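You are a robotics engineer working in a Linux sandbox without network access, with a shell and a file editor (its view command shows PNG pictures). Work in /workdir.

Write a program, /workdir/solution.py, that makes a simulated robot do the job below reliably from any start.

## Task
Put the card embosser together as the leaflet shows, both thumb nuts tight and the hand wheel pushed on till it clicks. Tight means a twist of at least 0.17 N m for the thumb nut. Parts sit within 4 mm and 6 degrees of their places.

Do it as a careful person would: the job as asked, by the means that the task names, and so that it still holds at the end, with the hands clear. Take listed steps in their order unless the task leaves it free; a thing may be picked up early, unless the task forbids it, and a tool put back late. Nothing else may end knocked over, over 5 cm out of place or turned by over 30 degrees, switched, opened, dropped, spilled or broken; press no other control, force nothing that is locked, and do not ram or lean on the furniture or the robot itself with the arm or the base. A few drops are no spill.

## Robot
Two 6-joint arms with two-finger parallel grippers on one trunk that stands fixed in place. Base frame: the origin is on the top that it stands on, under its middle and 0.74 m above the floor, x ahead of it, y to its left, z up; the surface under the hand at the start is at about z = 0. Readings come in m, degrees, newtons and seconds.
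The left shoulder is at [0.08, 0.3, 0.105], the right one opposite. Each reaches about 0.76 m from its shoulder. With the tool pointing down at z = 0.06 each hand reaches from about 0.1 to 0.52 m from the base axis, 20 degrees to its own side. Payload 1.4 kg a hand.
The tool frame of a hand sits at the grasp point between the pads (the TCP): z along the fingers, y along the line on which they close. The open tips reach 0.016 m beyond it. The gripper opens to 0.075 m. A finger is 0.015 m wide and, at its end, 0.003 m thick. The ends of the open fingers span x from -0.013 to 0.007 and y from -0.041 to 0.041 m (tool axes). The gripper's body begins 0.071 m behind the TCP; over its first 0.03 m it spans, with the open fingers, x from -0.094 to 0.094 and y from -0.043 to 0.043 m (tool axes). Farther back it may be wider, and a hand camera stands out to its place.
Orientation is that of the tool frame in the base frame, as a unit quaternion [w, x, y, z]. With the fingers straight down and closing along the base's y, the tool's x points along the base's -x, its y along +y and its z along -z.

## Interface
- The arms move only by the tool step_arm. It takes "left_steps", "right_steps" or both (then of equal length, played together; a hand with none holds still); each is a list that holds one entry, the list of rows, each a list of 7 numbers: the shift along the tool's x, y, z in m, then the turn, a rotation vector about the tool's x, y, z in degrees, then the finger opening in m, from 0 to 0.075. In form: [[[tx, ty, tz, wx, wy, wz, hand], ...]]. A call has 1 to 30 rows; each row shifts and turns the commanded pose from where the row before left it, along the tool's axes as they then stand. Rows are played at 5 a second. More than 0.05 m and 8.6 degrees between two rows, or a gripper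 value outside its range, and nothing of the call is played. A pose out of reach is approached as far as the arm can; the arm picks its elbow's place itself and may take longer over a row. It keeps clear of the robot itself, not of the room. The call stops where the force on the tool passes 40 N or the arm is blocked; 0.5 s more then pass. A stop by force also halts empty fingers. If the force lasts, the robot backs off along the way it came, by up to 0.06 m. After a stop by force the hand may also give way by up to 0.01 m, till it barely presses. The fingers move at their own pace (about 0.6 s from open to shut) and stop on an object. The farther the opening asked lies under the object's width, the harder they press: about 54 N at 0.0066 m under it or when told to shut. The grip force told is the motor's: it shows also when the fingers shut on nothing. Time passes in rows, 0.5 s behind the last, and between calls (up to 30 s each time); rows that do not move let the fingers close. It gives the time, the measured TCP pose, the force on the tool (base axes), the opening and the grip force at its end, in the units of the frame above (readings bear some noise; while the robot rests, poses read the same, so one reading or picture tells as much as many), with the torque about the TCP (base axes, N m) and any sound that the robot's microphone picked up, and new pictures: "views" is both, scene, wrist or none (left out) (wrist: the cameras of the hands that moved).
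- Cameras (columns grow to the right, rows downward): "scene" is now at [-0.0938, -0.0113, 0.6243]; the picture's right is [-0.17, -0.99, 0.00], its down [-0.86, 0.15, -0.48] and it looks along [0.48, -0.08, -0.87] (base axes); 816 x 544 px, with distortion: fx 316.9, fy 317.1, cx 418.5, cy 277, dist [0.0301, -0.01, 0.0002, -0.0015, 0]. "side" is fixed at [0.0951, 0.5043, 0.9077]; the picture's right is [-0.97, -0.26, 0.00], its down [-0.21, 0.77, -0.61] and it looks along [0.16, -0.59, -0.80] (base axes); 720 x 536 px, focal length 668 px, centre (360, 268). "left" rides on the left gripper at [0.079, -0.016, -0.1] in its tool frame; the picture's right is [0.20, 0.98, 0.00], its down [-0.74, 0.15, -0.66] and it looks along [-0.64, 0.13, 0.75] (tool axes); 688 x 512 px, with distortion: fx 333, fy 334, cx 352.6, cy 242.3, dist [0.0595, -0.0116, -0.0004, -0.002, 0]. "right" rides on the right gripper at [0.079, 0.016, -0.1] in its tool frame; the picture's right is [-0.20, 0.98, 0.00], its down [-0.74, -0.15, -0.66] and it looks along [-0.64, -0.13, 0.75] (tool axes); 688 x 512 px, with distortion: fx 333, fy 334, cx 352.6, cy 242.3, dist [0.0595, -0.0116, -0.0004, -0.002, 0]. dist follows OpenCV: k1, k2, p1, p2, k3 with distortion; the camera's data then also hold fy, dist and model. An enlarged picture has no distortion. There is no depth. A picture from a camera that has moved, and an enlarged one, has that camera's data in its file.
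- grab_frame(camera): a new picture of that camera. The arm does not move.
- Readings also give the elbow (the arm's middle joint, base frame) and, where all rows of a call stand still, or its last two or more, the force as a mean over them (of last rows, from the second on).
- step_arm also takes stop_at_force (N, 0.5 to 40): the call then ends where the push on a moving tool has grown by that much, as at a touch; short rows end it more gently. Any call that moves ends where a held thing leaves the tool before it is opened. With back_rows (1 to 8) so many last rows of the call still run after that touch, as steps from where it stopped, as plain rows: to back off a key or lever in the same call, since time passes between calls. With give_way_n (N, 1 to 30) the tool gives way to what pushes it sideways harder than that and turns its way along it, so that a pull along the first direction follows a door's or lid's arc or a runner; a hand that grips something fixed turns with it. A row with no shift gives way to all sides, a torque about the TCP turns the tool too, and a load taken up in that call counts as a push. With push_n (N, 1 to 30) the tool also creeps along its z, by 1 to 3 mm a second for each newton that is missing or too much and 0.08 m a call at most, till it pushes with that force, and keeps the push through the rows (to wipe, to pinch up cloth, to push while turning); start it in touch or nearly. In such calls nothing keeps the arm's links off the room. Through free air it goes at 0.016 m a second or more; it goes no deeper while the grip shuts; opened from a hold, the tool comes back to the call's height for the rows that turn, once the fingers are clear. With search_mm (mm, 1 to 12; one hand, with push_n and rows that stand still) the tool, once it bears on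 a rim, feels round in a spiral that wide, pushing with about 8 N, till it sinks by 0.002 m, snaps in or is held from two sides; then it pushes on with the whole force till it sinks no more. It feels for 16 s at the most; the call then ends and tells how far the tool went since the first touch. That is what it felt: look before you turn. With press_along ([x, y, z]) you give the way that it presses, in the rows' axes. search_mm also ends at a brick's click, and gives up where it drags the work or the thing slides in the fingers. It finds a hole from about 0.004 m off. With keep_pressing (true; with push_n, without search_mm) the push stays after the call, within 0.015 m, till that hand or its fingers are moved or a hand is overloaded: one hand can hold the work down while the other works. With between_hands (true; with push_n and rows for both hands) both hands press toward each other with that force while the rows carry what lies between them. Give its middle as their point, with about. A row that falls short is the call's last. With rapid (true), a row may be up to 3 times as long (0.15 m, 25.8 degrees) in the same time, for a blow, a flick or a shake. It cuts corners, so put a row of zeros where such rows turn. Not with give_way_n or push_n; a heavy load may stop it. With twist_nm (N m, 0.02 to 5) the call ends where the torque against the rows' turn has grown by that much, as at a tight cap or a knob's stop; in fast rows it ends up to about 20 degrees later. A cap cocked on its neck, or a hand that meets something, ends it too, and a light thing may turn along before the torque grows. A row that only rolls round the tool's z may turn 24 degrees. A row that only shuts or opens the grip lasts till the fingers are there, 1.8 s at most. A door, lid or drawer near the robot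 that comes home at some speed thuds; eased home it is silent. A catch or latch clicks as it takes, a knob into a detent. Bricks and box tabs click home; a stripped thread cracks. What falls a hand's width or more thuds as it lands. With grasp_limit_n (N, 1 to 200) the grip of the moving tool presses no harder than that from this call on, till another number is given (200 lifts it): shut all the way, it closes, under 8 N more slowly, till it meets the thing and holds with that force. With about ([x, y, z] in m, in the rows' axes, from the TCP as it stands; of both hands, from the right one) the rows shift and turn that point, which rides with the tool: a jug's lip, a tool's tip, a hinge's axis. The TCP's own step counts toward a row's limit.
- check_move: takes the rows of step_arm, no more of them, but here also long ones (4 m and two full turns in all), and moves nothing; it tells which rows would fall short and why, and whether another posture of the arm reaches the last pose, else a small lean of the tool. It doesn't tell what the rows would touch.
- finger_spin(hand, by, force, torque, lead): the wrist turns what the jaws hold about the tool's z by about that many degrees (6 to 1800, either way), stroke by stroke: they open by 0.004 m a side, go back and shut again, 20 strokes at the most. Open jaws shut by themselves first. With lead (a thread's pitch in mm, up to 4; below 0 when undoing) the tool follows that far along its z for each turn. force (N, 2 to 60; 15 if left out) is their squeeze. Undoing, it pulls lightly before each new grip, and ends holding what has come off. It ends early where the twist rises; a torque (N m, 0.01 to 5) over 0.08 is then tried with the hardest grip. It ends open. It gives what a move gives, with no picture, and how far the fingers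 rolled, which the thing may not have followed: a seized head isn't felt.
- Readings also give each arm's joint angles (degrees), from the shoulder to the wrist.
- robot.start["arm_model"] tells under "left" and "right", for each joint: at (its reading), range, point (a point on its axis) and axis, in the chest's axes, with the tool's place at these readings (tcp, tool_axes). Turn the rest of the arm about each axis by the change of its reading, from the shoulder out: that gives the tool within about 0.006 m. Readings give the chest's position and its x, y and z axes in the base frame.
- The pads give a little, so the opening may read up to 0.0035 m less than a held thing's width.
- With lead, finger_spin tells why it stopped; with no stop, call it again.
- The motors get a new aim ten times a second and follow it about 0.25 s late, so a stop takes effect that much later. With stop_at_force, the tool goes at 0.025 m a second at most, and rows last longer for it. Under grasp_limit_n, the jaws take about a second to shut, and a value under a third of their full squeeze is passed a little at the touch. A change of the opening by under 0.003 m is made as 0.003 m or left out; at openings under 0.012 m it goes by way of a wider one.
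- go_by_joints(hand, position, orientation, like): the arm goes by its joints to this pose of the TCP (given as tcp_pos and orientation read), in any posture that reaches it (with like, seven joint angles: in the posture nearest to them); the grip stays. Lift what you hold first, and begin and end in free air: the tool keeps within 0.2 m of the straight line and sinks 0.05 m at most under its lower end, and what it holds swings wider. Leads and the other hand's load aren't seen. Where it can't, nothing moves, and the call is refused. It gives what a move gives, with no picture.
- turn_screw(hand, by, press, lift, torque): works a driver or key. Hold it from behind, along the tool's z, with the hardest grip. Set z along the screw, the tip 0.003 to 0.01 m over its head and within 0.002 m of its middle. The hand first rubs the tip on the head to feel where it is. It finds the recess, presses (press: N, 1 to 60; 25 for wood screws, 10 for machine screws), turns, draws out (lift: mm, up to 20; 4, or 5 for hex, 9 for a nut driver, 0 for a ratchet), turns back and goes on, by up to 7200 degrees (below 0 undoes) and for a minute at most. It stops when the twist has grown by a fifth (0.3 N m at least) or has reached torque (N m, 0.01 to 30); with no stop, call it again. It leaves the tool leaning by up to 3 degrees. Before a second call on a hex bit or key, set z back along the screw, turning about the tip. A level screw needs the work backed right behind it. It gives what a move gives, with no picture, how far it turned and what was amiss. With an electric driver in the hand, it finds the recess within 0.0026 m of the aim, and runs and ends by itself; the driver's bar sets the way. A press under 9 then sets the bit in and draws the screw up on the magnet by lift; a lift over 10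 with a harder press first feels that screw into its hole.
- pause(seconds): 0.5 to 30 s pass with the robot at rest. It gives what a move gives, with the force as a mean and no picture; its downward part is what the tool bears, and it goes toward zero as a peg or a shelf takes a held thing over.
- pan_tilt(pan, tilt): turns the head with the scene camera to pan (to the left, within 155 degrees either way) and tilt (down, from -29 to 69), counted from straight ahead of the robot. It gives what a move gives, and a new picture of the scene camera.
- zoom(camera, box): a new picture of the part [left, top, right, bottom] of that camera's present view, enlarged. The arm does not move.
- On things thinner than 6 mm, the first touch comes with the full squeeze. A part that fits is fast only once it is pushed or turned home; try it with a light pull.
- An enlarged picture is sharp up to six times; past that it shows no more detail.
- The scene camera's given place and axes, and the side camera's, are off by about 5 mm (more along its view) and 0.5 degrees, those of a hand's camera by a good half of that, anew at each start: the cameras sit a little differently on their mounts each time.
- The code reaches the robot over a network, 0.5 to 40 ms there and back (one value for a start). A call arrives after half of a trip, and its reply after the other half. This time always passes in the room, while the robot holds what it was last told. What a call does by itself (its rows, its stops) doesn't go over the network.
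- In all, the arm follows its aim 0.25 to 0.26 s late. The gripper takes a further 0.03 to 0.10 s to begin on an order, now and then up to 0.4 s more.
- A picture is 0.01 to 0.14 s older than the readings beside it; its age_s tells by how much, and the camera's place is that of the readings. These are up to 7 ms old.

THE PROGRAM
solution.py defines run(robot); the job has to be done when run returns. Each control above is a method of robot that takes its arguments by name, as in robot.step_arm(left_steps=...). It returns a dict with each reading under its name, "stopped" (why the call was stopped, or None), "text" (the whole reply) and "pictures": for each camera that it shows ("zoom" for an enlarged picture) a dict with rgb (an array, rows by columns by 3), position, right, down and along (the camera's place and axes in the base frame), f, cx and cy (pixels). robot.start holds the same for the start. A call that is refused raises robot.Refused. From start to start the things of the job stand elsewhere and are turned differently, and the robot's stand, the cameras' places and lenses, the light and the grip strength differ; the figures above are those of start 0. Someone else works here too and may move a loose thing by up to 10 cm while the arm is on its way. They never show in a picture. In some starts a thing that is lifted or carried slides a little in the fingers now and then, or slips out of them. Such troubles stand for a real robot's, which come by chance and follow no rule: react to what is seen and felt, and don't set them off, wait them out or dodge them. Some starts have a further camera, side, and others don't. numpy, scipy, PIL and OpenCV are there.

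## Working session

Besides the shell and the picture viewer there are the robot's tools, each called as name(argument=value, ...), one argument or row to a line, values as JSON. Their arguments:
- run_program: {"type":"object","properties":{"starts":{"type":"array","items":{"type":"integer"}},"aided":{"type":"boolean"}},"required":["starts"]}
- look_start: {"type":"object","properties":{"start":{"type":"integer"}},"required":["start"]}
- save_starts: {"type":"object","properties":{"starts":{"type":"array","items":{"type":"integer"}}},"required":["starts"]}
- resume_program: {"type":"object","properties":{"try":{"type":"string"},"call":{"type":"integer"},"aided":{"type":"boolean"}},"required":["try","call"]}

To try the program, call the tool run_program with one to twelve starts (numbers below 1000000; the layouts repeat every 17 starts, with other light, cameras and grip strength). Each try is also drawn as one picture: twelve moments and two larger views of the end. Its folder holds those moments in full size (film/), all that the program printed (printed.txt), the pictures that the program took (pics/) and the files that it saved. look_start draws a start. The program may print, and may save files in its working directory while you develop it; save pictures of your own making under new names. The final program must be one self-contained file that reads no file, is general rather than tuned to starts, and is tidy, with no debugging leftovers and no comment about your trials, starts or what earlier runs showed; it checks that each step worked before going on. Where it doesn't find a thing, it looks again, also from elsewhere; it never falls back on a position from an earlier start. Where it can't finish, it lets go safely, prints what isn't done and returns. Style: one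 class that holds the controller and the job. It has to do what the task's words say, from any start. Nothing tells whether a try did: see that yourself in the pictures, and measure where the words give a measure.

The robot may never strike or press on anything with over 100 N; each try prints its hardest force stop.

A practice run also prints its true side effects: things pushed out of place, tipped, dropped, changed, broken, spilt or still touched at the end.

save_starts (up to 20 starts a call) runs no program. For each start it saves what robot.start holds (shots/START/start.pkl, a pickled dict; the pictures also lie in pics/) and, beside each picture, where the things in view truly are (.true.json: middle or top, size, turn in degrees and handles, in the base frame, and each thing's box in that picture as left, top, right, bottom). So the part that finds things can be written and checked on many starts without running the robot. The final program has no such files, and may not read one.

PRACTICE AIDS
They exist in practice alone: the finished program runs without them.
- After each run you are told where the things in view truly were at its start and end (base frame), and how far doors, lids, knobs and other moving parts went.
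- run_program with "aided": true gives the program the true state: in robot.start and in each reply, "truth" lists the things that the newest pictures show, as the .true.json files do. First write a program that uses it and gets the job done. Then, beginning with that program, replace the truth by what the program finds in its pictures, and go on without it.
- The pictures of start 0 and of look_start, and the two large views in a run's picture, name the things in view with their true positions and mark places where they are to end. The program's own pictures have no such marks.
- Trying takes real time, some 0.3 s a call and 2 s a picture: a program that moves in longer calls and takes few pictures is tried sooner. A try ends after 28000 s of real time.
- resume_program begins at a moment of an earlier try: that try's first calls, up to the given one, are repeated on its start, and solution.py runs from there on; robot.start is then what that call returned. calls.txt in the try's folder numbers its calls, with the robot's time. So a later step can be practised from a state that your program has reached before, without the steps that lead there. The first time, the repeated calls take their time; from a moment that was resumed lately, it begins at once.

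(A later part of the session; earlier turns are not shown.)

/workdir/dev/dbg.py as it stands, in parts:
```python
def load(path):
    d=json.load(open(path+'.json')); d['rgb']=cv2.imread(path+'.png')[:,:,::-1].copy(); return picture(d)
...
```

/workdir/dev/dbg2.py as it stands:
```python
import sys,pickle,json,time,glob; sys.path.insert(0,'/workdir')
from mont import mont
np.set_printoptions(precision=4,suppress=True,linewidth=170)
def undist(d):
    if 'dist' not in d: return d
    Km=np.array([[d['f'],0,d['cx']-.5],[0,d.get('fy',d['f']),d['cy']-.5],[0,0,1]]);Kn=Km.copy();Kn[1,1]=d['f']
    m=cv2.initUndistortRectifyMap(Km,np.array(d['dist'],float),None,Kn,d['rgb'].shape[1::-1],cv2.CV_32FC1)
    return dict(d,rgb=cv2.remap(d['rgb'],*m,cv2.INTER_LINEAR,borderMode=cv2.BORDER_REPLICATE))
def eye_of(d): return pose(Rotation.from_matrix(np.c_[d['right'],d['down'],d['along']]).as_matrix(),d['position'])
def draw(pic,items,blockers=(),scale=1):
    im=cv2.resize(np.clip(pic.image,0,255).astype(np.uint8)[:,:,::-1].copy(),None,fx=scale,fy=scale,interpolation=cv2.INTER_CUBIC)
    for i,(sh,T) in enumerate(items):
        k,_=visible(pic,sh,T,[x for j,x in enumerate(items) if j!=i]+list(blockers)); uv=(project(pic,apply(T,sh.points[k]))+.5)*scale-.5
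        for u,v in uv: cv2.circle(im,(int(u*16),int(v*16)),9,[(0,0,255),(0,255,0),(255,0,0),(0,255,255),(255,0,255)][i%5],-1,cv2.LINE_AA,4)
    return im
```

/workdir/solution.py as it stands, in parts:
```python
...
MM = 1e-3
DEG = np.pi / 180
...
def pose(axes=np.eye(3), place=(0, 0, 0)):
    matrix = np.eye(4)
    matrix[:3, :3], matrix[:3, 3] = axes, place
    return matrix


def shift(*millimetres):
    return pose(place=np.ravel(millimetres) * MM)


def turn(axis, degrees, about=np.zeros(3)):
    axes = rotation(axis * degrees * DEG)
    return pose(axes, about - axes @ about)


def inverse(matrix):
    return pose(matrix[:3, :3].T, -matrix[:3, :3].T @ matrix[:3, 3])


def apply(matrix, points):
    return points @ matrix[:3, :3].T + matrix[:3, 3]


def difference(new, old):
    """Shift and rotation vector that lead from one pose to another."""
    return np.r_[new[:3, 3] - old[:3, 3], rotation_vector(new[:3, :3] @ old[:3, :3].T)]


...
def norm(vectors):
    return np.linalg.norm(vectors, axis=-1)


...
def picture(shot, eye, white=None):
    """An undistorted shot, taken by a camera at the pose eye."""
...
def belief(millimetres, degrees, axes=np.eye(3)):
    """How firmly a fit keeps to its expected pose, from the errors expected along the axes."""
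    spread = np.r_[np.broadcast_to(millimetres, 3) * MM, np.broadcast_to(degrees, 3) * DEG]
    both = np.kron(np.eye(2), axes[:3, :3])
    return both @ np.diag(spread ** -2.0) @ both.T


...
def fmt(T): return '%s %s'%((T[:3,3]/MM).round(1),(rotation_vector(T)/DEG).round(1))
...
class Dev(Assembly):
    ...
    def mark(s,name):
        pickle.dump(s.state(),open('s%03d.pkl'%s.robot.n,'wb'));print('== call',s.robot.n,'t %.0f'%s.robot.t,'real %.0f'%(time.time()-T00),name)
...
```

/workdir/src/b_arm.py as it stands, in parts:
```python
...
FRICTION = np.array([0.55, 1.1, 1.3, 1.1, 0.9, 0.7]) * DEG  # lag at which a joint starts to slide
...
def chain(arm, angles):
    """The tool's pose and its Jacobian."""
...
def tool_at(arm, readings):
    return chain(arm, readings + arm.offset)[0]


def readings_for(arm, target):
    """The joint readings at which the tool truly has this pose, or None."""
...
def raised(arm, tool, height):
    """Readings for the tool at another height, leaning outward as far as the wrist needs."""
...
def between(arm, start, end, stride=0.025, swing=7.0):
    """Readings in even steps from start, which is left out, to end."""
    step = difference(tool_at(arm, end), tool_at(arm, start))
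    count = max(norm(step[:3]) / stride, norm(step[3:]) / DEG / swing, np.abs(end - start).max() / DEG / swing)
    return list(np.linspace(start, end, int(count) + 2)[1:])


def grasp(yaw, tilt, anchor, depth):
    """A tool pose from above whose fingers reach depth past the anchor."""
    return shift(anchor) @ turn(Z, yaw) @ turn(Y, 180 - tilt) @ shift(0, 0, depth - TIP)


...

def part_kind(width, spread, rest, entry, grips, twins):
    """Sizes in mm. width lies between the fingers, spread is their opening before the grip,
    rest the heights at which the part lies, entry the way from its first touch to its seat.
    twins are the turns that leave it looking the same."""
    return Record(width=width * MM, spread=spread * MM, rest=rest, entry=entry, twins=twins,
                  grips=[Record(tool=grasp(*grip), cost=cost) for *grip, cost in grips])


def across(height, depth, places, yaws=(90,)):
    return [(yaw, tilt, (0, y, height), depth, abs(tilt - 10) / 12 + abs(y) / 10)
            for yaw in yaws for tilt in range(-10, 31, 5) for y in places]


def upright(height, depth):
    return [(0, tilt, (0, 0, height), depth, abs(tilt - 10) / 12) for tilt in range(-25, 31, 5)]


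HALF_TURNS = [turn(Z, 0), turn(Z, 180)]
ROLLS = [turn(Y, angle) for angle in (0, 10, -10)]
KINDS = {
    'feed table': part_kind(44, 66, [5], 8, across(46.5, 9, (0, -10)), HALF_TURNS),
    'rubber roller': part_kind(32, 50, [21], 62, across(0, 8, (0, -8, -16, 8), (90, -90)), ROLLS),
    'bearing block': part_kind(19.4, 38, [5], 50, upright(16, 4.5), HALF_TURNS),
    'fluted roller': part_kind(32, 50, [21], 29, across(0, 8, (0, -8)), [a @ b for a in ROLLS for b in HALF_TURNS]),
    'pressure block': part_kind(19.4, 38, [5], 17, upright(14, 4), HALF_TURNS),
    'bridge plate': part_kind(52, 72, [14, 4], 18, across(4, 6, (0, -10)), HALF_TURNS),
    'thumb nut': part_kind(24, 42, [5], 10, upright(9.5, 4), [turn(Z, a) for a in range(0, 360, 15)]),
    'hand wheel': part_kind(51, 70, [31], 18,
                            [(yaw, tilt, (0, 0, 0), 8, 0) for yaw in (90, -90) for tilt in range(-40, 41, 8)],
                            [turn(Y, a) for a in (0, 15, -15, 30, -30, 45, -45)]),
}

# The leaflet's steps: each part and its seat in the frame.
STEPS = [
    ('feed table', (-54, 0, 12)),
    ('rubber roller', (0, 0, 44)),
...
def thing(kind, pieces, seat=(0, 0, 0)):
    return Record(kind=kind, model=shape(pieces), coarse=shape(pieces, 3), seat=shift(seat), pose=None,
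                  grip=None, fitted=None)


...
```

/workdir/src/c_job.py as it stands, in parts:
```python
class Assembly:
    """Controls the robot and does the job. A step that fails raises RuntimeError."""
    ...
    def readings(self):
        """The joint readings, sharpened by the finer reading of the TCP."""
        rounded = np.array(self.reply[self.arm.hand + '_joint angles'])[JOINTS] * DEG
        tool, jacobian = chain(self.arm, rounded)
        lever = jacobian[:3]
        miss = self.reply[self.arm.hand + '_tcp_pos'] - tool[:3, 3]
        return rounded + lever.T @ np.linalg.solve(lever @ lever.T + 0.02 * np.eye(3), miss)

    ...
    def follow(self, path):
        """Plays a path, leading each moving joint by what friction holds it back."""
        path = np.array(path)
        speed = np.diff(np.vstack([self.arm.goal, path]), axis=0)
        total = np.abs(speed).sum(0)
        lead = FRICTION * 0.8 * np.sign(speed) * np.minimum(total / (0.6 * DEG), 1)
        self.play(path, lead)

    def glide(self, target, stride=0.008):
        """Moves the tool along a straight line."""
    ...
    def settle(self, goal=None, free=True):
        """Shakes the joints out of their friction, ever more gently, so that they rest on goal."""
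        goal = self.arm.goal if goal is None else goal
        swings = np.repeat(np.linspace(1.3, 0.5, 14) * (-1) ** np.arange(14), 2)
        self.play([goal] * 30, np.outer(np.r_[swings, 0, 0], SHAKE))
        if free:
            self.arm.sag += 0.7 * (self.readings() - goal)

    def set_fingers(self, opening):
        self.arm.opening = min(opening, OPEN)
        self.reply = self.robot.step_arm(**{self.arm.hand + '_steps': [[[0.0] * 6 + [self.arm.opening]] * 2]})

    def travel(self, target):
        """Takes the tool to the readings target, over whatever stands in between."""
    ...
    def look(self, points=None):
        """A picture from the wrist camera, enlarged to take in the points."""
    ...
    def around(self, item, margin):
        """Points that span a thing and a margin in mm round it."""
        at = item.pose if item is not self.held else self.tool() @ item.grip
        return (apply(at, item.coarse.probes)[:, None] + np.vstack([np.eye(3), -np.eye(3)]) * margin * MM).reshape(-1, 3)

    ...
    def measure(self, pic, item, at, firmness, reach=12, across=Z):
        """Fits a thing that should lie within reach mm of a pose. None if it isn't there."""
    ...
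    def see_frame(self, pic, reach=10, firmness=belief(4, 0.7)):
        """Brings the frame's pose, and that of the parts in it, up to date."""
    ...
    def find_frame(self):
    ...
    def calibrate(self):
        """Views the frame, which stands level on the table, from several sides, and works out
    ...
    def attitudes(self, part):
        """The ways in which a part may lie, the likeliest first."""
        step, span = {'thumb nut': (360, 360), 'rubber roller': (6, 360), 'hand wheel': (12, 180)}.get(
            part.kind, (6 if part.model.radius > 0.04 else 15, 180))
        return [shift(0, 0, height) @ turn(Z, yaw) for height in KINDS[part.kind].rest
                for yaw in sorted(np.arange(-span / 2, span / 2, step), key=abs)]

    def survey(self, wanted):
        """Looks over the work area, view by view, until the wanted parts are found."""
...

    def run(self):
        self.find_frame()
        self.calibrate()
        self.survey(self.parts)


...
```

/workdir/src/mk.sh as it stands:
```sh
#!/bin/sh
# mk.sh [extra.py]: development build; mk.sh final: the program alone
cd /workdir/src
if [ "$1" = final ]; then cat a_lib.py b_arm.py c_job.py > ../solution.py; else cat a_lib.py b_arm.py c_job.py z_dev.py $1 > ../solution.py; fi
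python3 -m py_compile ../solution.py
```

run_program(
  starts=[2],
)

```text
start 2: the program ran to its end; ended at 37 s after 17 calls; force stops 0; side effects: none; picture: runs/011_start2/film.png
truly, at the start (base frame, m): rubber roller middle [0.351, -0.272, 0.022], turned -173.0 degrees; fluted roller middle [0.415, -0.273, 0.022], turned -173.0 degrees; bearing block middle [0.229, -0.305, 0.016], turned -83.0 degrees; pressure block middle [0.182, -0.311, 0.015], turned -83.0 degrees; bearing block middle [0.235, -0.349, 0.016], turned -83.0 degrees; pressure block middle [0.188, -0.355, 0.015], turned -83.0 degrees; bridge plate middle [0.28, -0.246, 0.018], turned -83.0 degrees; feed table middle [0.187, -0.228, 0.03], turned -83.0 degrees; thumb nut middle [0.243, -0.395, 0.013], turned -83.0 degrees; thumb nut middle [0.193, -0.401, 0.013], turned -83.0 degrees; hand wheel middle [0.296, -0.373, 0.032], turned 7.0 degrees; parts board middle [0.303, -0.283, 0.007], turned -83.0 degrees; leaflet middle [0.584, -0.22, 0.133], turned -90.0 degrees; tie ribbon middle [0.314, 0.155, 0.001]; leaflet middle [0.584, 0.21, 0.133], turned -90.0 degrees; leaflet middle [0.584, 0.64, 0.133], turned -90.0 degrees
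truly, at the end (base frame, m): rubber roller middle [0.351, -0.272, 0.022], turned -173.0 degrees; fluted roller middle [0.415, -0.273, 0.022], turned -173.0 degrees; bearing block middle [0.229, -0.305, 0.016], turned -83.0 degrees; pressure block middle [0.182, -0.311, 0.015], turned -83.0 degrees; bearing block middle [0.235, -0.349, 0.016], turned -83.0 degrees; pressure block middle [0.188, -0.355, 0.015], turned -83.0 degrees; bridge plate middle [0.28, -0.246, 0.018], turned -83.0 degrees; feed table middle [0.187, -0.228, 0.03], turned -83.0 degrees; thumb nut middle [0.243, -0.395, 0.013], turned -83.0 degrees; thumb nut middle [0.193, -0.401, 0.013], turned -83.0 degrees; hand wheel middle [0.296, -0.373, 0.032], turned 7.0 degrees; parts board middle [0.303, -0.283, 0.007], turned -83.0 degrees; tie ribbon middle [0.314, 0.155, 0.001]; leaflet middle [0.584, 0.21, 0.133], turned -90.0 degrees; leaflet middle [0.584, -0.22, 0.133], turned -90.0 degrees; leaflet middle [0.584, 0.64, 0.133], turned -90.0 degrees
   search 2 frame 1.1s match 0.92 colour 1.00 share 0.61 [319.5  -9.6   3.9] [ 0.6  1.9 -0.2]
   see 4 frame match 0.92 colour 1.00 share 0.53  moved [ 2.2 -2.2  1.7] [ 0.2 -0.1  1.1]
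   see 6 frame match 0.91 colour 1.00 share 0.76  moved [-1.9 -4.7 -2.9] [-0.6 -0.   1. ]
   see 8 frame match 0.91 colour 1.00 share 0.48  moved [ 4.1 -8.  -5.5] [-1.2  1.2 -1.1]
   see 10 frame match 0.86 colour 1.00 share 0.95  moved [-2.6  2.4  4.9] [ 1.5 -0.5 -1.4]
   see 12 frame match 0.93 colour 1.00 share 0.70  moved [-1.2  8.2  3.1] [ 0.3 -0.1  0. ]
[[ 1.2 -0.3 -0.7 -0.1  0.4 -0.4]
 [ 1.3  0.5 -0.2  0.   0.4 -1. ]
 [-1.6 -0.8  1.6  0.8 -0.4 -0.2]
 [ 0.5  1.8 -0.1 -0.2  0.1  1. ]
 [-1.4 -1.2 -0.5 -0.  -0.   1. ]]
offset [-0.    0.1  -0.33 -1.19  2.18  1.3 ] mount [0.1 0.2 5.8] [ 0.  -0.  -0.1] frame [339.2 -18.3  -0.1] [ 0.  0. -1.]
   search 15 rubber roller 2.8s match 0.87 colour 0.94 share 0.84 [ 358.5 -289.4   17.8] [-1.1 -0.   5. ]
   search 15 bridge plate 3.7s match 0.94 colour 0.77 share 0.79 [ 286.7 -247.1   14.4] [-1.  -0.2  5.5]
   search 15 fluted roller 2.7s match 0.93 colour 1.00 share 1.00 [ 421.4 -283.    19.4] [0.5 0.3 6. ]
   search 15 feed table 1.1s match 0.86 colour 1.00 share 1.00 [ 193.7 -228.8    3.5] [-0.6  0.5  5.5]
   search 15 hand wheel 0.2s None
   search 15 bearing block 0.4s match 0.96 colour 1.00 share 1.00 [ 237.6 -353.7    2.5] [-0.6  0.7  3.8]
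   search 15 bearing block 0.4s match 0.89 colour 1.00 share 1.00 [ 233.5 -307.8    2.6] [-0.3  0.6  3.5]
   search 15 pressure block 0.4s match 0.84 colour 1.00 share 1.00 [ 191.  -357.2    3.9] [-0.8  0.3  4.2]
   search 15 pressure block 0.3s match 0.80 colour 1.00 share 0.86 [ 186.8 -312.1    3.3] [-0.2 -0.2  4.6]
   search 15 thumb nut 0.2s match 0.98 colour 1.00 share 1.00 [ 195.  -400.5    5.4] [  -0.7   -0.9 -180. ]
   search 15 thumb nut 0.1s match 1.00 colour 1.00 share 0.72 [ 244.9 -397.5    4.6] [ -0.1   0.3 179.8]
   search 17 hand wheel 0.5s match 0.88 colour 1.00 share 0.64 [ 300.9 -379.5   32. ] [-0.1 -0.   5.8]
== call 17 t 37 real 35 end
```

```bash
cd /workdir/src && python3 - <<'E'
s=open('b_arm.py').read()
i=s.index("def part_kind(");j=s.index("def across(")
s=s[:i]+'''def part_kind(width, spread, rest, entry, play, grips, twins, short=0.0, way=Z):
    """Sizes in mm. width lies between the fingers and spread is their opening before and after
    the grip. rest lists the heights at which the part lies. It first meets the frame entry from
    its seat, along way, may then be off by play (along the frame's axes), and is let go short of
    the seat. twins are the turns that leave it looking the same."""
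    return Record(width=width * MM, spread=np.array(spread) * MM, rest=rest, entry=entry, way=way, short=short,
                  play=np.array(play) * MM, twins=twins,
                  grips=[Record(tool=grasp(*grip), cost=cost) for *grip, cost in sorted(grips, key=lambda g: g[-1])])


'''+s[j:]
i=s.index("KINDS = {");j=s.index("# The leaflet's steps")
s=s[:i]+'''KINDS = {
    'feed table': part_kind(44, (66, 56), [5], 8, (1, 1, 9), across(46.5, 9, (0, -10)), HALF_TURNS),
    'rubber roller': part_kind(32, (50, 42), [21], 62, (1.5, 1.5, 9), across(0, 8, (0, -8, -16, 8), (90, -90)), ROLLS),
    'bearing block': part_kind(19.4, (38, 30), [5], 50, (1, 0.3, 9), upright(16, 4.5), HALF_TURNS, 3),
    'fluted roller': part_kind(32, (50, 44), [21], 29, (1.5, 1.5, 9), across(0, 8, (0, -8)),
                               [roll @ half for roll in ROLLS for half in HALF_TURNS]),
    'pressure block': part_kind(19.4, (38, 30), [5], 17, (1, 0.3, 9), upright(14, 4), HALF_TURNS, 4),
    'bridge plate': part_kind(52, (72, 66), [14, 4], 18, (0.6, 0.6, 9), across(4, 6, (0, -10)), HALF_TURNS),
    'thumb nut': part_kind(24, (42, 36), [5], 10, (0.5, 0.5, 9), upright(9.5, 4),
                           [turn(Z, angle) for angle in sorted(range(-180, 180, 15), key=abs)]),
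    'hand wheel': part_kind(51, (70, 64), [31], 18, (0.8, 9, 0.8),
                            [(yaw, tilt, (0, 0, 0), 8, 0) for yaw in (90, -90) for tilt in range(-40, 41, 8)],
                            [turn(Y, angle) for angle in (0, 15, -15, 30, -30, 45, -45)], way=Y),
}

'''+s[j:]
s=s.replace("grip=None, fitted=None)","grip=None, fitted=None, twin=np.eye(4))")
open('b_arm.py','w').write(s)
s=open('c_job.py').read()
s=s.replace("{'thumb nut': (360, 360),","{'thumb nut': (1, 0.5),").replace("for yaw in sorted(np.arange(-span / 2, span / 2, step), key=abs)]","for yaw in np.arange(0, span, step)]").replace("may lie, the likeliest first","may lie")
i=s.index("    def run(self):")
s=s[:i]+'''    # ------------------------------------------------------------ choosing a grip

    def seated(self, part, back=0.0, twin=None):
        """The part's pose at its seat, or back mm before it."""
        twin = part.twin if twin is None else twin
        return self.frame.pose @ shift(KINDS[part.kind].way * back) @ part.seat @ twin

    def best_twin(self, part, tools_for, opening, without=None):
        """The easiest of the part's like-looking turns, as (ease, twin)."""
        best = (-99.0, None)
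        for index, twin in enumerate(KINDS[part.kind].twins):
            if best[0] < 3.5 - 0.1 * index:
                ease = self.ease(tools_for(twin), opening, without) - 0.1 * index
                best = max(best, (ease, twin), key=lambda option: option[0])
        return best

    def ease_lying(self, part, at, grip):
        return self.best_twin(part, lambda twin: [shift(0, 0, up) @ at @ twin @ grip for up in (0, 14, 30)],
                              KINDS[part.kind].spread[0], part)

    def ease_seated(self, part, grip):
        kind = KINDS[part.kind]
        return self.best_twin(part, lambda twin: [self.seated(part, back, twin) @ grip for back in (
            kind.entry + 12, kind.short, kind.entry / 2)], kind.spread[1], part)

    def choose_grip(self, part, at, ease_there):
        """The grip that suits both the part lying at a pose and the place where it goes."""
        best = Record(score=-99.0, ease=-99.0)
        for grip in KINDS[part.kind].grips:
            if best.score >= 4 - grip.cost:
                break
            here, twin = self.ease_lying(part, at, grip.tool)
            if here - grip.cost > best.score:
                there, twin_there = ease_there(grip.tool)
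                if min(here, there) - grip.cost > best.score:
                    best = Record(score=min(here, there) - grip.cost, ease=min(here, there), tool=grip.tool,
                                  twin=twin, twin_there=twin_there)
        return best

    # ------------------------------------------------------------ taking a part

    def see_lying(self, part, margin, reach):
        pic = self.look(self.around(part, margin))
        found = self.measure(pic, part, part.pose, belief((8, 8, 3), (1, 1, 8)), reach)
        if found:
            part.pose = found.pose
        return found

    def see_grip(self, pic):
        """Finds how the held part lies in the fingers now."""
        part, tool = self.held, self.tool()
        for swing in (0, 12, -12, 25, -25):
            at = tool @ turn(Y, swing, np.array([0, 0, 0.008])) @ part.grip
            found = self.measure(pic, part, at, belief((5, 1.5, 5), (3, 10, 3), tool), 10, pic.eye[:3, 2])
            if found and found.match > 0.7:
                part.grip = inverse(tool) @ found.pose
                return found
        return None

    def holding(self):
        width = KINDS[self.held.kind].width
        return width - 0.005 < self.reply[self.arm.hand + '_opening'] < width + 0.003

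    def rise(self, millimetres):
        start = tool_at(self.arm, self.arm.goal)
        heights = start[2, 3] + np.linspace(0, millimetres, int(millimetres / 8) + 2)[1:] * MM
        self.follow([readings for readings in (raised(self.arm, start, z) for z in heights) if readings is not None])

    def take(self, part, plan):
        """Picks the part up by the planned grip. False if it doesn't lie where it was seen."""
        kind = KINDS[part.kind]
        part.pose = planned = part.pose @ plan.twin
        self.arm.opening = kind.spread[0]
        tool = part.pose @ plan.tool
        self.travel(raised(self.arm, tool, tool[2, 3] + 0.05))
        if not self.see_lying(part, 25, 15):
            part.pose = None
            return False
        change = difference(part.pose, planned)
        if norm(change[:3]) > 0.012 or norm(change[3:]) > 6 * DEG:
            return False
        self.glide(shift(0, 0, 30) @ part.pose @ plan.tool)
        self.glide(shift(0, 0, 3) @ part.pose @ plan.tool)
        for _ in range(3):
            if not self.see_lying(part, 15, 8):
                part.pose = None
                self.rise(50)
                return False
            miss = difference(part.pose @ plan.tool, self.tool())
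            print('  grasp miss',miss[:3]/MM,miss[3:]/DEG)#DEV
            if norm(miss[:3]) < 0.0015 and norm(miss[3:]) < 2 * DEG:
                break
            self.settle(readings_for(self.arm, part.pose @ plan.tool))
        self.set_fingers(kind.width - 0.008)
        self.held, part.grip = part, inverse(self.tool()) @ part.pose
        print('  gripped',self.reply['right_opening'],self.reply['right_gripper_force'])#DEV
        if not self.holding():
            self.let_go(kind.spread[0], 50)
            return False
        self.rise(30)
        return True

    def let_go(self, opening, rise):
        part = self.held
        part.pose, self.held = self.tool() @ part.grip, None
        self.arm.goal = self.readings()
        self.play([self.arm.goal])
        self.set_fingers(opening)
        self.rise(rise)

    # ------------------------------------------------------------ putting a part in

    def sunk(self, readings, millimetres):
        """The readings after the shoulder alone has lowered the tool: at the frame's
        height that is straight down, and friction holds the other joints still."""
        return readings - np.eye(6)[1] * millimetres * MM / -chain(self.arm, readings)[1][2, 1] * -1

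    def see_both(self, part):
        """Measures the held part and the frame in one picture."""
        seat = apply(self.seated(part), part.coarse.probes)
        pic = self.look(np.vstack([self.around(part, 35), seat]))
        if not self.holding() or not self.see_grip(pic):
            raise RuntimeError(f'the {part.kind} has left the fingers')
        if not self.see_frame(pic):
            raise RuntimeError("the frame isn't to be seen")

    def astray(self, part, at, back):
        """How far, along the frame's axes, the part's leading points are off their way in."""
        probes = part.coarse.probes
        lead = probes @ part.twin[:3, :3].T @ KINDS[part.kind].way
        front = probes[lead < lead.min() + MM]
        off = (apply(at, front) - apply(self.seated(part, back), front)) @ self.frame.pose[:3, :3]
        return off[np.abs(off).argmax(0), range(3)]

    def line_up(self, part, gap=5.0):
        """Brings the held part to rest gap mm before its way in."""
        kind = KINDS[part.kind]
        for attempt in range(10):
            touch = readings_for(self.arm, self.seated(part, kind.entry) @ inverse(part.grip))
            goal = self.sunk(touch, -gap)
            if attempt == 0:
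                self.follow(between(self.arm, self.arm.goal, goal, 0.008))
            self.settle(goal)
            self.see_both(part)
            height = (inverse(self.seated(part, kind.entry)) @ self.tool() @ part.grip)[2, 3] / MM
            off = self.astray(part, tool_at(self.arm, self.sunk(self.readings(), height)) @ part.grip, kind.entry)
            print('  line up',self.robot.n,'height %.1f'%height,'off',off/MM,'joints',(self.readings()-goal)/DEG,'grip',fmt(part.grip))#DEV
            if (np.abs(off) < kind.play * (1 + attempt / 10)).all():
                break
        return height

    def insert(self, part):
        kind = KINDS[part.kind]
        tool = self.seated(part, kind.entry + 22) @ inverse(part.grip)
        self.travel(raised(self.arm, tool, tool[2, 3]))
        self.see_both(part)
        height = self.line_up(part)
        goal, depth = self.arm.goal, min(7, kind.entry - kind.short)
        start = self.readings()
        self.play([self.sunk(goal, down) for down in np.linspace(0, height + depth, 8)], np.eye(6)[1] * FRICTION)
        print('  sunk',(self.readings()-start)/DEG,'wanted',(self.arm.goal-goal)[1]/DEG,'off',self.astray(part,self.tool()@part.grip,kind.entry-depth)/MM)#DEV
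        self.see_both(part)
        print('  seen',self.astray(part,self.tool()@part.grip,kind.entry-depth)/MM)#DEV
        self.glide(self.seated(part, kind.short) @ inverse(part.grip), 0.005)
        print('  down',self.astray(part,self.tool()@part.grip,kind.short)/MM,self.reply['right_contact_force'])#DEV
        self.see_both(part)
        print('  seen',self.astray(part,self.tool()@part.grip,kind.short)/MM)#DEV
        self.let_go(kind.spread[1], kind.entry + 25)
        part.fitted = inverse(self.frame.pose) @ self.seated(part)
        pic = self.look(self.around(part, 50))
        self.see_frame(pic)
        found = self.measure(pic, part, part.pose, belief(3, 3), 5)
        print('  placed',found and fmt(inverse(self.seated(part))@found.pose))#DEV

    def fit_part(self, part):
        for _ in range(5):
            if part.pose is None:
                self.survey([part])
            plan = self.choose_grip(part, part.pose, lambda grip: self.ease_seated(part, grip))
            print('  plan',part.kind,'ease %.1f'%plan.ease,fmt(plan.tool@turn(Y,180)))#DEV
            part.twin = plan.twin_there
            if self.take(part, plan):
                self.insert(part)
                return

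    def run(self):
        if self.frame.pose is None:#DEV
            self.find_frame()
            self.calibrate()
            self.survey(self.parts)
        for part in self.parts[:8]:
            if part.fitted is None:
                self.mark(part.kind)#DEV
                self.fit_part(part)


def run(robot):
    Assembly(robot).run()
'''
s=s.replace("return readings - np.eye(6)[1] * millimetres * MM / -chain(self.arm, readings)[1][2, 1] * -1","return readings - np.eye(6)[1] * millimetres * MM / chain(self.arm, readings)[1][2, 1]")
open('c_job.py','w').write(s)
E
./mk.sh; cd ../dev; cat > t22.py <<'E'
exec(open('../solution.py').read());exec(open('dbg2.py').read())
NAMES={'rubber roller':(0,-10,0),'fluted roller':(0,0,0),'bearing block':(0,0,-10.5),'pressure block':(0,0,-9),'bridge plate':(0,0,-4),'feed table':(0,0,-24),'thumb nut':(0,0,-7),'hand wheel':(0,0,0)}
def layout(n):
    tr={}
    for f in glob.glob(f'../shots/{n}/pics/*.true.json'):
        T=json.load(open(f));T=T if isinstance(T,list) else T.get('things',T)
        for t in T:
            L=tr.setdefault(t['name'],[])
            if all(norm(np.array(t['centre'])-u['centre'])>.005 for u in L): L.append(t)
    S=pickle.load(open(f'../shots/{n}/start.pkl','rb'));j=Dev(Record(start=S,n=0))
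    j.frame.pose=shift(378,-63,0) if tr['leaflet'][0]['centre'][0]>0.6 else shift(328,-13,0)
    R=turn(Z,tr['parts board'][0]['yaw']+90)
    for p in j.parts:
        if tr.get(p.kind): t=tr[p.kind].pop();p.pose=pose(place=t['centre'])@R@shift(NAMES[p.kind])
    return j
if __name__=='__main__':
  for n in map(int,sys.argv[1:]):
    j=layout(n);out=[];t=time.time()
    for p in j.parts:
        if p.pose is None: out.append(p.kind[:4]+' ?');continue
        pl=j.choose_grip(p,p.pose,lambda g:j.ease_seated(p,g));p.twin=pl.twin_there
        g=pl.tool;yaw=np.degrees(np.arctan2(-g[0,1],g[1,1]));tilt=np.degrees(np.arcsin(g[2,0]))
        out.append('%s %.0f (%.0f,%.0f,%.0f)'%(p.kind[:4],pl.ease,yaw,-tilt,(g@shift(0,0,8))[1,3]*1e3))
        p.pose=j.seated(p)
    print(n,' '.join(out),'%.0fs'%(time.time()-t))
E
python3 t22.py 0 1 2 3 4 5 6 7 8 > /tmp/a & python3 t22.py 9 10 11 12 13 14 15 16 > /tmp/b; wait; cat /tmp/a /tmp/b
```

```text
0 feed 4 (90,10,0) rubb 4 (90,25,0) bear 4 (-0,10,0) bear 4 (-0,15,0) flut 4 (90,10,0) pres -1 (-0,0,0) pres -12 (-0,10,0) brid 4 (90,15,-0) thum 4 (-0,10,0) thum 3 (-0,15,0) hand 4 (90,-16,-0) 2s
1 feed 4 (90,10,0) rubb 4 (90,25,0) bear 4 (-0,10,0) bear 4 (-0,15,0) flut 4 (90,10,0) pres -1 (-0,0,0) pres -12 (-0,5,0) brid 4 (90,15,-0) thum 4 (-0,10,0) thum 3 (-0,15,0) hand 4 (90,-16,-0) 2s
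2 feed 4 (90,10,0) rubb 4 (90,15,0) bear 1 (-0,0,0) bear -1 (-0,-25,0) flut 4 (90,10,0) pres -10 (-0,-10,0) pres -1 (-0,-25,0) brid 4 (90,10,-0) thum 2 (-0,-10,0) thum 3 (-0,-25,0) hand -1 (90,-8,-0) 5s
3 feed 4 (90,10,0) rubb 4 (90,25,0) bear 4 (-0,10,0) bear 4 (-0,15,0) flut 4 (90,10,0) pres 4 (-0,10,0) pres -12 (-0,-25,0) brid 4 (90,15,-0) thum 4 (-0,10,0) thum 3 (-0,15,0) hand 4 (90,-16,-0) 2s
4 feed 4 (90,10,0) rubb 4 (90,25,0) bear 4 (-0,10,0) bear 4 (-0,15,0) flut 4 (90,10,0) pres 4 (-0,10,0) pres -5 (-0,10,0) brid 4 (90,15,-0) thum 4 (-0,10,0) thum 3 (-0,15,0) hand 4 (90,-16,-0) 2s
5 feed 4 (90,10,0) rubb 4 (90,15,0) bear 1 (-0,0,0) bear -1 (-0,-25,0) flut 4 (90,10,0) pres -11 (-0,-25,0) pres -1 (-0,-25,0) brid 4 (90,10,-0) thum 4 (-0,10,0) thum 3 (-0,15,0) hand -0 (90,-8,-0) 2s
6 feed 4 (90,10,0) rubb 4 (90,25,0) bear 4 (-0,10,0) bear 4 (-0,15,0) flut 4 (90,10,0) pres -1 (-0,0,0) pres -12 (-0,5,0) brid 4 (90,15,-0) thum 4 (-0,10,0) thum 3 (-0,15,0) hand 4 (90,-16,-0) 2s
7 feed 4 (90,10,0) rubb 4 (90,25,0) bear 4 (-0,10,0) bear ? flut 4 (90,10,0) pres 4 (-0,10,0) pres -12 (-0,5,0) brid 4 (90,15,-0) thum 4 (-0,10,0) thum 3 (-0,15,0) hand 4 (90,-16,-0) 2s
8 feed 4 (90,10,0) rubb 4 (90,25,0) bear 4 (-0,10,0) bear 3 (-0,15,0) flut 4 (90,10,0) pres 4 (-0,5,0) pres -12 (-0,-25,0) brid 4 (90,15,-0) thum 4 (-0,10,0) thum 3 (-0,15,0) hand 4 (90,-16,-0) 2s
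9 feed 4 (90,10,0) rubb 4 (90,25,0) bear 4 (-0,10,0) bear 4 (-0,15,0) flut 4 (90,10,0) pres -1 (-0,0,0) pres -12 (-0,5,0) brid 4 (90,15,-0) thum 4 (-0,10,0) thum 3 (-0,15,0) hand 4 (90,-16,-0) 2s
10 feed 4 (90,10,0) rubb 4 (90,25,0) bear 4 (-0,10,0) bear 4 (-0,15,0) flut 4 (90,10,0) pres 4 (-0,10,0) pres -6 (-0,10,0) brid 4 (90,15,-0) thum 4 (-0,10,0) thum 3 (-0,15,0) hand 4 (90,-16,-0) 2s
11 feed 4 (90,10,0) rubb 4 (90,25,0) bear 4 (-0,5,0) bear -0 (-0,15,0) flut 4 (90,10,0) pres -15 (-0,-5,0) pres -12 (-0,-25,0) brid 4 (90,15,-0) thum 4 (-0,10,0) thum 3 (-0,15,0) hand 4 (90,-16,-0) 2s
12 feed 4 (90,10,0) rubb 4 (90,25,0) bear 4 (-0,10,0) bear 4 (-0,15,0) flut 4 (90,10,0) pres -1 (-0,0,0) pres -11 (-0,10,0) brid 4 (90,15,-0) thum 4 (-0,10,0) thum 3 (-0,15,0) hand 4 (90,-16,-0) 2s
13 feed 4 (90,10,0) rubb 4 (90,15,0) bear 4 (-0,5,0) bear 3 (-0,20,0) flut 4 (90,10,0) pres -10 (-0,-10,0) pres 3 (-0,15,0) brid 4 (90,10,-0) thum 4 (-0,10,0) thum 3 (-0,15,0) hand 2 (90,-8,-0) 2s
14 feed 4 (90,10,0) rubb 4 (90,15,0) bear 4 (-0,5,0) bear -1 (-0,-25,0) flut 4 (90,10,0) pres -10 (-0,-10,0) pres -1 (-0,-25,0) brid 4 (90,10,-0) thum 3 (-0,-10,0) thum 1 (-0,15,0) hand -2 (90,0,0) 5s
15 feed 4 (90,10,0) rubb 4 (90,25,0) bear 4 (-0,10,0) bear ? flut 4 (90,10,0) pres 4 (-0,10,0) pres -12 (-0,5,0) brid 4 (90,15,-0) thum 4 (-0,10,0) thum 3 (-0,15,0) hand 4 (90,-16,-0) 2s
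16 feed 4 (90,10,0) rubb 4 (90,25,0) bear 4 (-0,10,0) bear 4 (-0,15,0) flut 4 (90,10,0) pres 4 (-0,10,0) pres -12 (-0,10,0) brid 4 (90,15,-0) thum 4 (-0,10,0) thum 3 (-0,15,0) hand 4 (90,-16,-0) 2s
```

```bash
cd /workdir/dev; cat > t23.py <<'E'
__name__='x';exec(open('t22.py').read())
for n in (2,11,14,0):
    j=layout(n)
    for p in j.parts:
        if p.kind.split()[1] in('block',) :
            print(n,p.kind,(p.pose[:2,3]/MM).round(),'pick',[round(j.ease_lying(p,p.pose,grasp(0,t,(0,0,14),4))[0]) for t in range(-35,31,5)],'seat',[round(j.ease_seated(p,grasp(0,t,(0,0,16 if p.kind[0]=='b' else 14),4))[0]) for t in range(-35,31,5)])
            if p.kind[0]=='p':
              for yaw in(90,-90): print('      ',yaw,[round(j.ease_lying(p,p.pose,grasp(yaw,t,(0,8,14),4))[0]) for t in range(-35,31,5)])
        if p.kind=='hand wheel':
            for yaw in(90,-90): print(n,'wheel',yaw,'pick',[round(j.ease_lying(p,p.pose,grasp(yaw,t,(0,0,0),8))[0]) for t in range(-40,41,8)],'seat',[round(j.ease_seated(p,grasp(yaw,t,(0,0,0),8))[0]) for t in range(-40,41,8)])
            print(n,'wheel faces','pick',[round(j.ease_lying(p,p.pose,grasp(0,t,(0,0,0),-10))[0]) for t in range(-40,41,8)])
        p.pose=j.seated(p)
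E
python3 t23.py
```

```text
2 bearing block [ 235. -349.] pick [-2, -8, -10, -10, -9, -6, -2, 3, -1, -7, -13, -15, -16, -17] seat [-10, -10, -11, -12, -14, -10, -5, 1, 4, 4, 4, 3, 3, 2]
2 bearing block [ 229. -305.] pick [-2, 1, 3, 4, 4, 4, 4, -6, -17, -27, -37, -45, -52, -50] seat [1, 0, -1, -2, -3, -4, -6, -7, -10, -5, 2, 3, 3, 2]
2 pressure block [ 188. -355.] pick [-21, -16, -10, -3, -2, -8, -15, -16, -17, -17, -17, -21, -28, -30] seat [-10, -10, -11, -12, -14, -10, -4, 1, 4, 4, 3, 3, 2, 2]
       90 [-7, -7, -7, -7, -7, -7, -7, -7, -11, -18, -4, 0, -3, -6]
       -90 [-7, -7, -7, -7, -7, -7, -7, -16, -13, -2, -3, -6, -7, -7]
2 pressure block [ 182. -311.] pick [2, 4, 4, -8, -20, -31, -41, -46, -48, -48, -52, -52, -50, -50] seat [1, 0, -1, -2, -3, -4, -6, -7, -9, -4, 3, 3, 2, 2]
       90 [-5, -6, -7, -8, -8, -8, -8, -4, -7, -8, -8, -8, -1, -8]
       -90 [-7, -8, -8, -8, -8, -8, -7, -8, -8, -8, -8, -8, -7, -8]
2 wheel 90 pick [4, 4, 4, 4, -1, -3, -3, -1, -1, -6, -11] seat [-99, -99, -99, -4, 2, 0, -7, -2, -10, -12, -17]
2 wheel -90 pick [-3, -2, -4, -2, -3, -1, -2, 0, 4, 4, 4] seat [-9, -12, -14, -17, -16, -22, -29, -39, -44, -73, -99]
2 wheel faces pick [4, 4, 4, 4, 4, 4, 4, 4, 4, 4, 4]
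11 bearing block [ 249. -346.] pick [-1, -10, -10, -10, -9, -6, -2, 3, 4, -1, -10, -18, -26, -32] seat [-26, -26, -26, -27, -25, -16, -9, -2, 4, 4, 4, 3, 3, 2]
11 bearing block [ 257. -301.] pick [-1, 1, 3, 4, 4, 4, 4, 4, 4, 4, 0, -8, -13, -17] seat [-11, -11, -12, -12, -13, -14, -16, -17, -13, -2, 4, 3, 3, 2]
11 pressure block [ 203. -338.] pick [-10, -16, -9, -3, 4, -4, -15, -25, -36, -47, -52, -50, -48, -51] seat [-26, -26, -26, -27, -24, -15, -8, -1, 4, 4, 3, 3, 2, 2]
       90 [4, 4, 4, 4, 4, 4, 4, 4, 4, 4, 4, 4, 4, 4]
       -90 [4, 4, 4, 4, 4, 4, 4, 4, 4, 4, 4, 4, 4, 4]
11 pressure block [ 210. -294.] pick [2, 4, 4, 4, 4, 4, -6, -14, -21, -25, -26, -26, -26, -36] seat [-11, -11, -12, -12, -13, -14, -16, -17, -12, -2, 3, 3, 2, 2]
       90 [4, 4, 4, 4, 4, 4, 4, 4, 4, 4, 4, 4, 4, 4]
       -90 [4, 4, 4, 4, 4, 4, 4, 4, 4, 4, 4, 4, 4, 4]
11 wheel 90 pick [4, 4, 4, 4, 4, 4, 3, -3, -2, 0, -1] seat [-99, -99, -3, 4, 2, 0, -7, -7, -10, -1, -17]
11 wheel -90 pick [-1, -4, -3, -2, -1, -3, 4, 4, 4, 4, 4] seat [-2, -4, -7, -8, -13, -14, -21, -24, -35, -50, -72]
11 wheel faces pick [4, 4, 4, 4, 4, 4, 4, 4, 4, 4, 4]
14 bearing block [ 246. -348.] pick [-9, -9, -9, -9, -9, -5, -1, 3, 4, -4, -13, -20, -25, -29] seat [-10, -10, -11, -12, -14, -10, -5, 1, 4, 4, 4, 3, 3, 2]
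14 bearing block [ 245. -303.] pick [-2, 1, 4, 4, 4, 4, 4, 4, 0, -10, -19, -28, -35, -41] seat [1, 0, -1, -2, -3, -4, -6, -7, -10, -5, 2, 3, 3, 2]
14 pressure block [ 199. -349.] pick [-21, -17, -1, -3, 3, -8, -18, -25, -31, -34, -34, -34, -33, -42] seat [-10, -10, -11, -12, -14, -10, -4, 1, 4, 4, 3, 3, 2, 2]
       90 [4, 4, 4, 4, 4, 4, 4, 4, -3, -9, 3, 4, 4, 4]
       -90 [4, 4, 4, 4, 4, 4, 3, -8, -4, 4, 4, 4, 4, 4]
14 pressure block [ 198. -304.] pick [2, 4, 4, 4, -2, -14, -25, -35, -46, -53, -50, -50, -52, -52] seat [1, 0, -1, -2, -3, -4, -6, -7, -9, -4, 3, 3, 2, 2]
       90 [4, 4, 4, 4, 4, 4, 4, 4, 4, 4, 4, 4, 4, 4]
       -90 [4, 4, 4, 4, 4, 4, 4, 4, 4, 4, 4, 4, 4, 2]
14 wheel 90 pick [4, 4, 4, 4, -3, -2, -1, -4, 0, -1, -7] seat [-99, -99, -99, -4, 2, 0, -7, -2, -10, -12, -17]
14 wheel -90 pick [-1, -1, -5, -3, -1, -2, -1, -3, 4, 4, 4] seat [-9, -12, -14, -17, -16, -22, -29, -39, -44, -73, -99]
14 wheel faces pick [4, 4, 4, 4, 4, 4, 4, 4, 4, 4, 4]
0 bearing block [ 276. -348.] pick [-1, -10, -10, -9, -9, -6, -1, 3, 4, 4, 4, 4, 0, -6] seat [-26, -26, -26, -27, -25, -16, -9, -2, 4, 4, 4, 3, 3, 2]
0 bearing block [ 282. -304.] pick [-1, 0, 4, 4, 4, 4, 4, 4, 4, 4, 4, 4, 4, 2] seat [-11, -11, -12, -12, -13, -14, -16, -17, -13, -2, 4, 3, 3, 2]
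0 pressure block [ 229. -341.] pick [-21, -17, -10, -3, 4, 4, 4, 0, -11, -21, -30, -39, -46, -52] seat [-26, -26, -26, -27, -24, -15, -8, -1, 4, 4, 3, 3, 2, 2]
       90 [4, 4, 4, 4, 4, 4, 4, 4, 4, 4, 4, 4, 4, 4]
       -90 [4, 4, 4, 4, 4, 4, 4, 4, 4, 4, 4, 4, 4, 4]
0 pressure block [ 236. -297.] pick [1, 4, 4, 4, 4, 4, 4, 4, -2, -12, -18, -23, -27, -27] seat [-11, -11, -12, -12, -13, -14, -16, -17, -12, -2, 3, 3, 2, 2]
       90 [4, 4, 4, 4, 4, 4, 4, 4, 4, 4, 4, 4, 4, 4]
       -90 [4, 4, 4, 4, 4, 4, 4, 4, 4, 4, 4, 4, 4, 4]
0 wheel 90 pick [4, 4, 4, 4, 4, 4, 1, -6, -1, -3, -1] seat [-99, -99, -3, 4, 2, 0, -7, -6, -10, -1, -17]
0 wheel -90 pick [-3, 0, -6, -5, -4, -3, 4, 4, 4, 4, 4] seat [-2, -4, -7, -8, -12, -14, -21, -24, -35, -50, -72]
0 wheel faces pick [4, 4, 4, 4, 4, 4, 4, 4, 4, 4, 4]
```

```bash
cd /workdir && cat mk.sh && wc -l src/*.py && cat src/a_lib.py
```

```text
cat: mk.sh: No such file or directory
```

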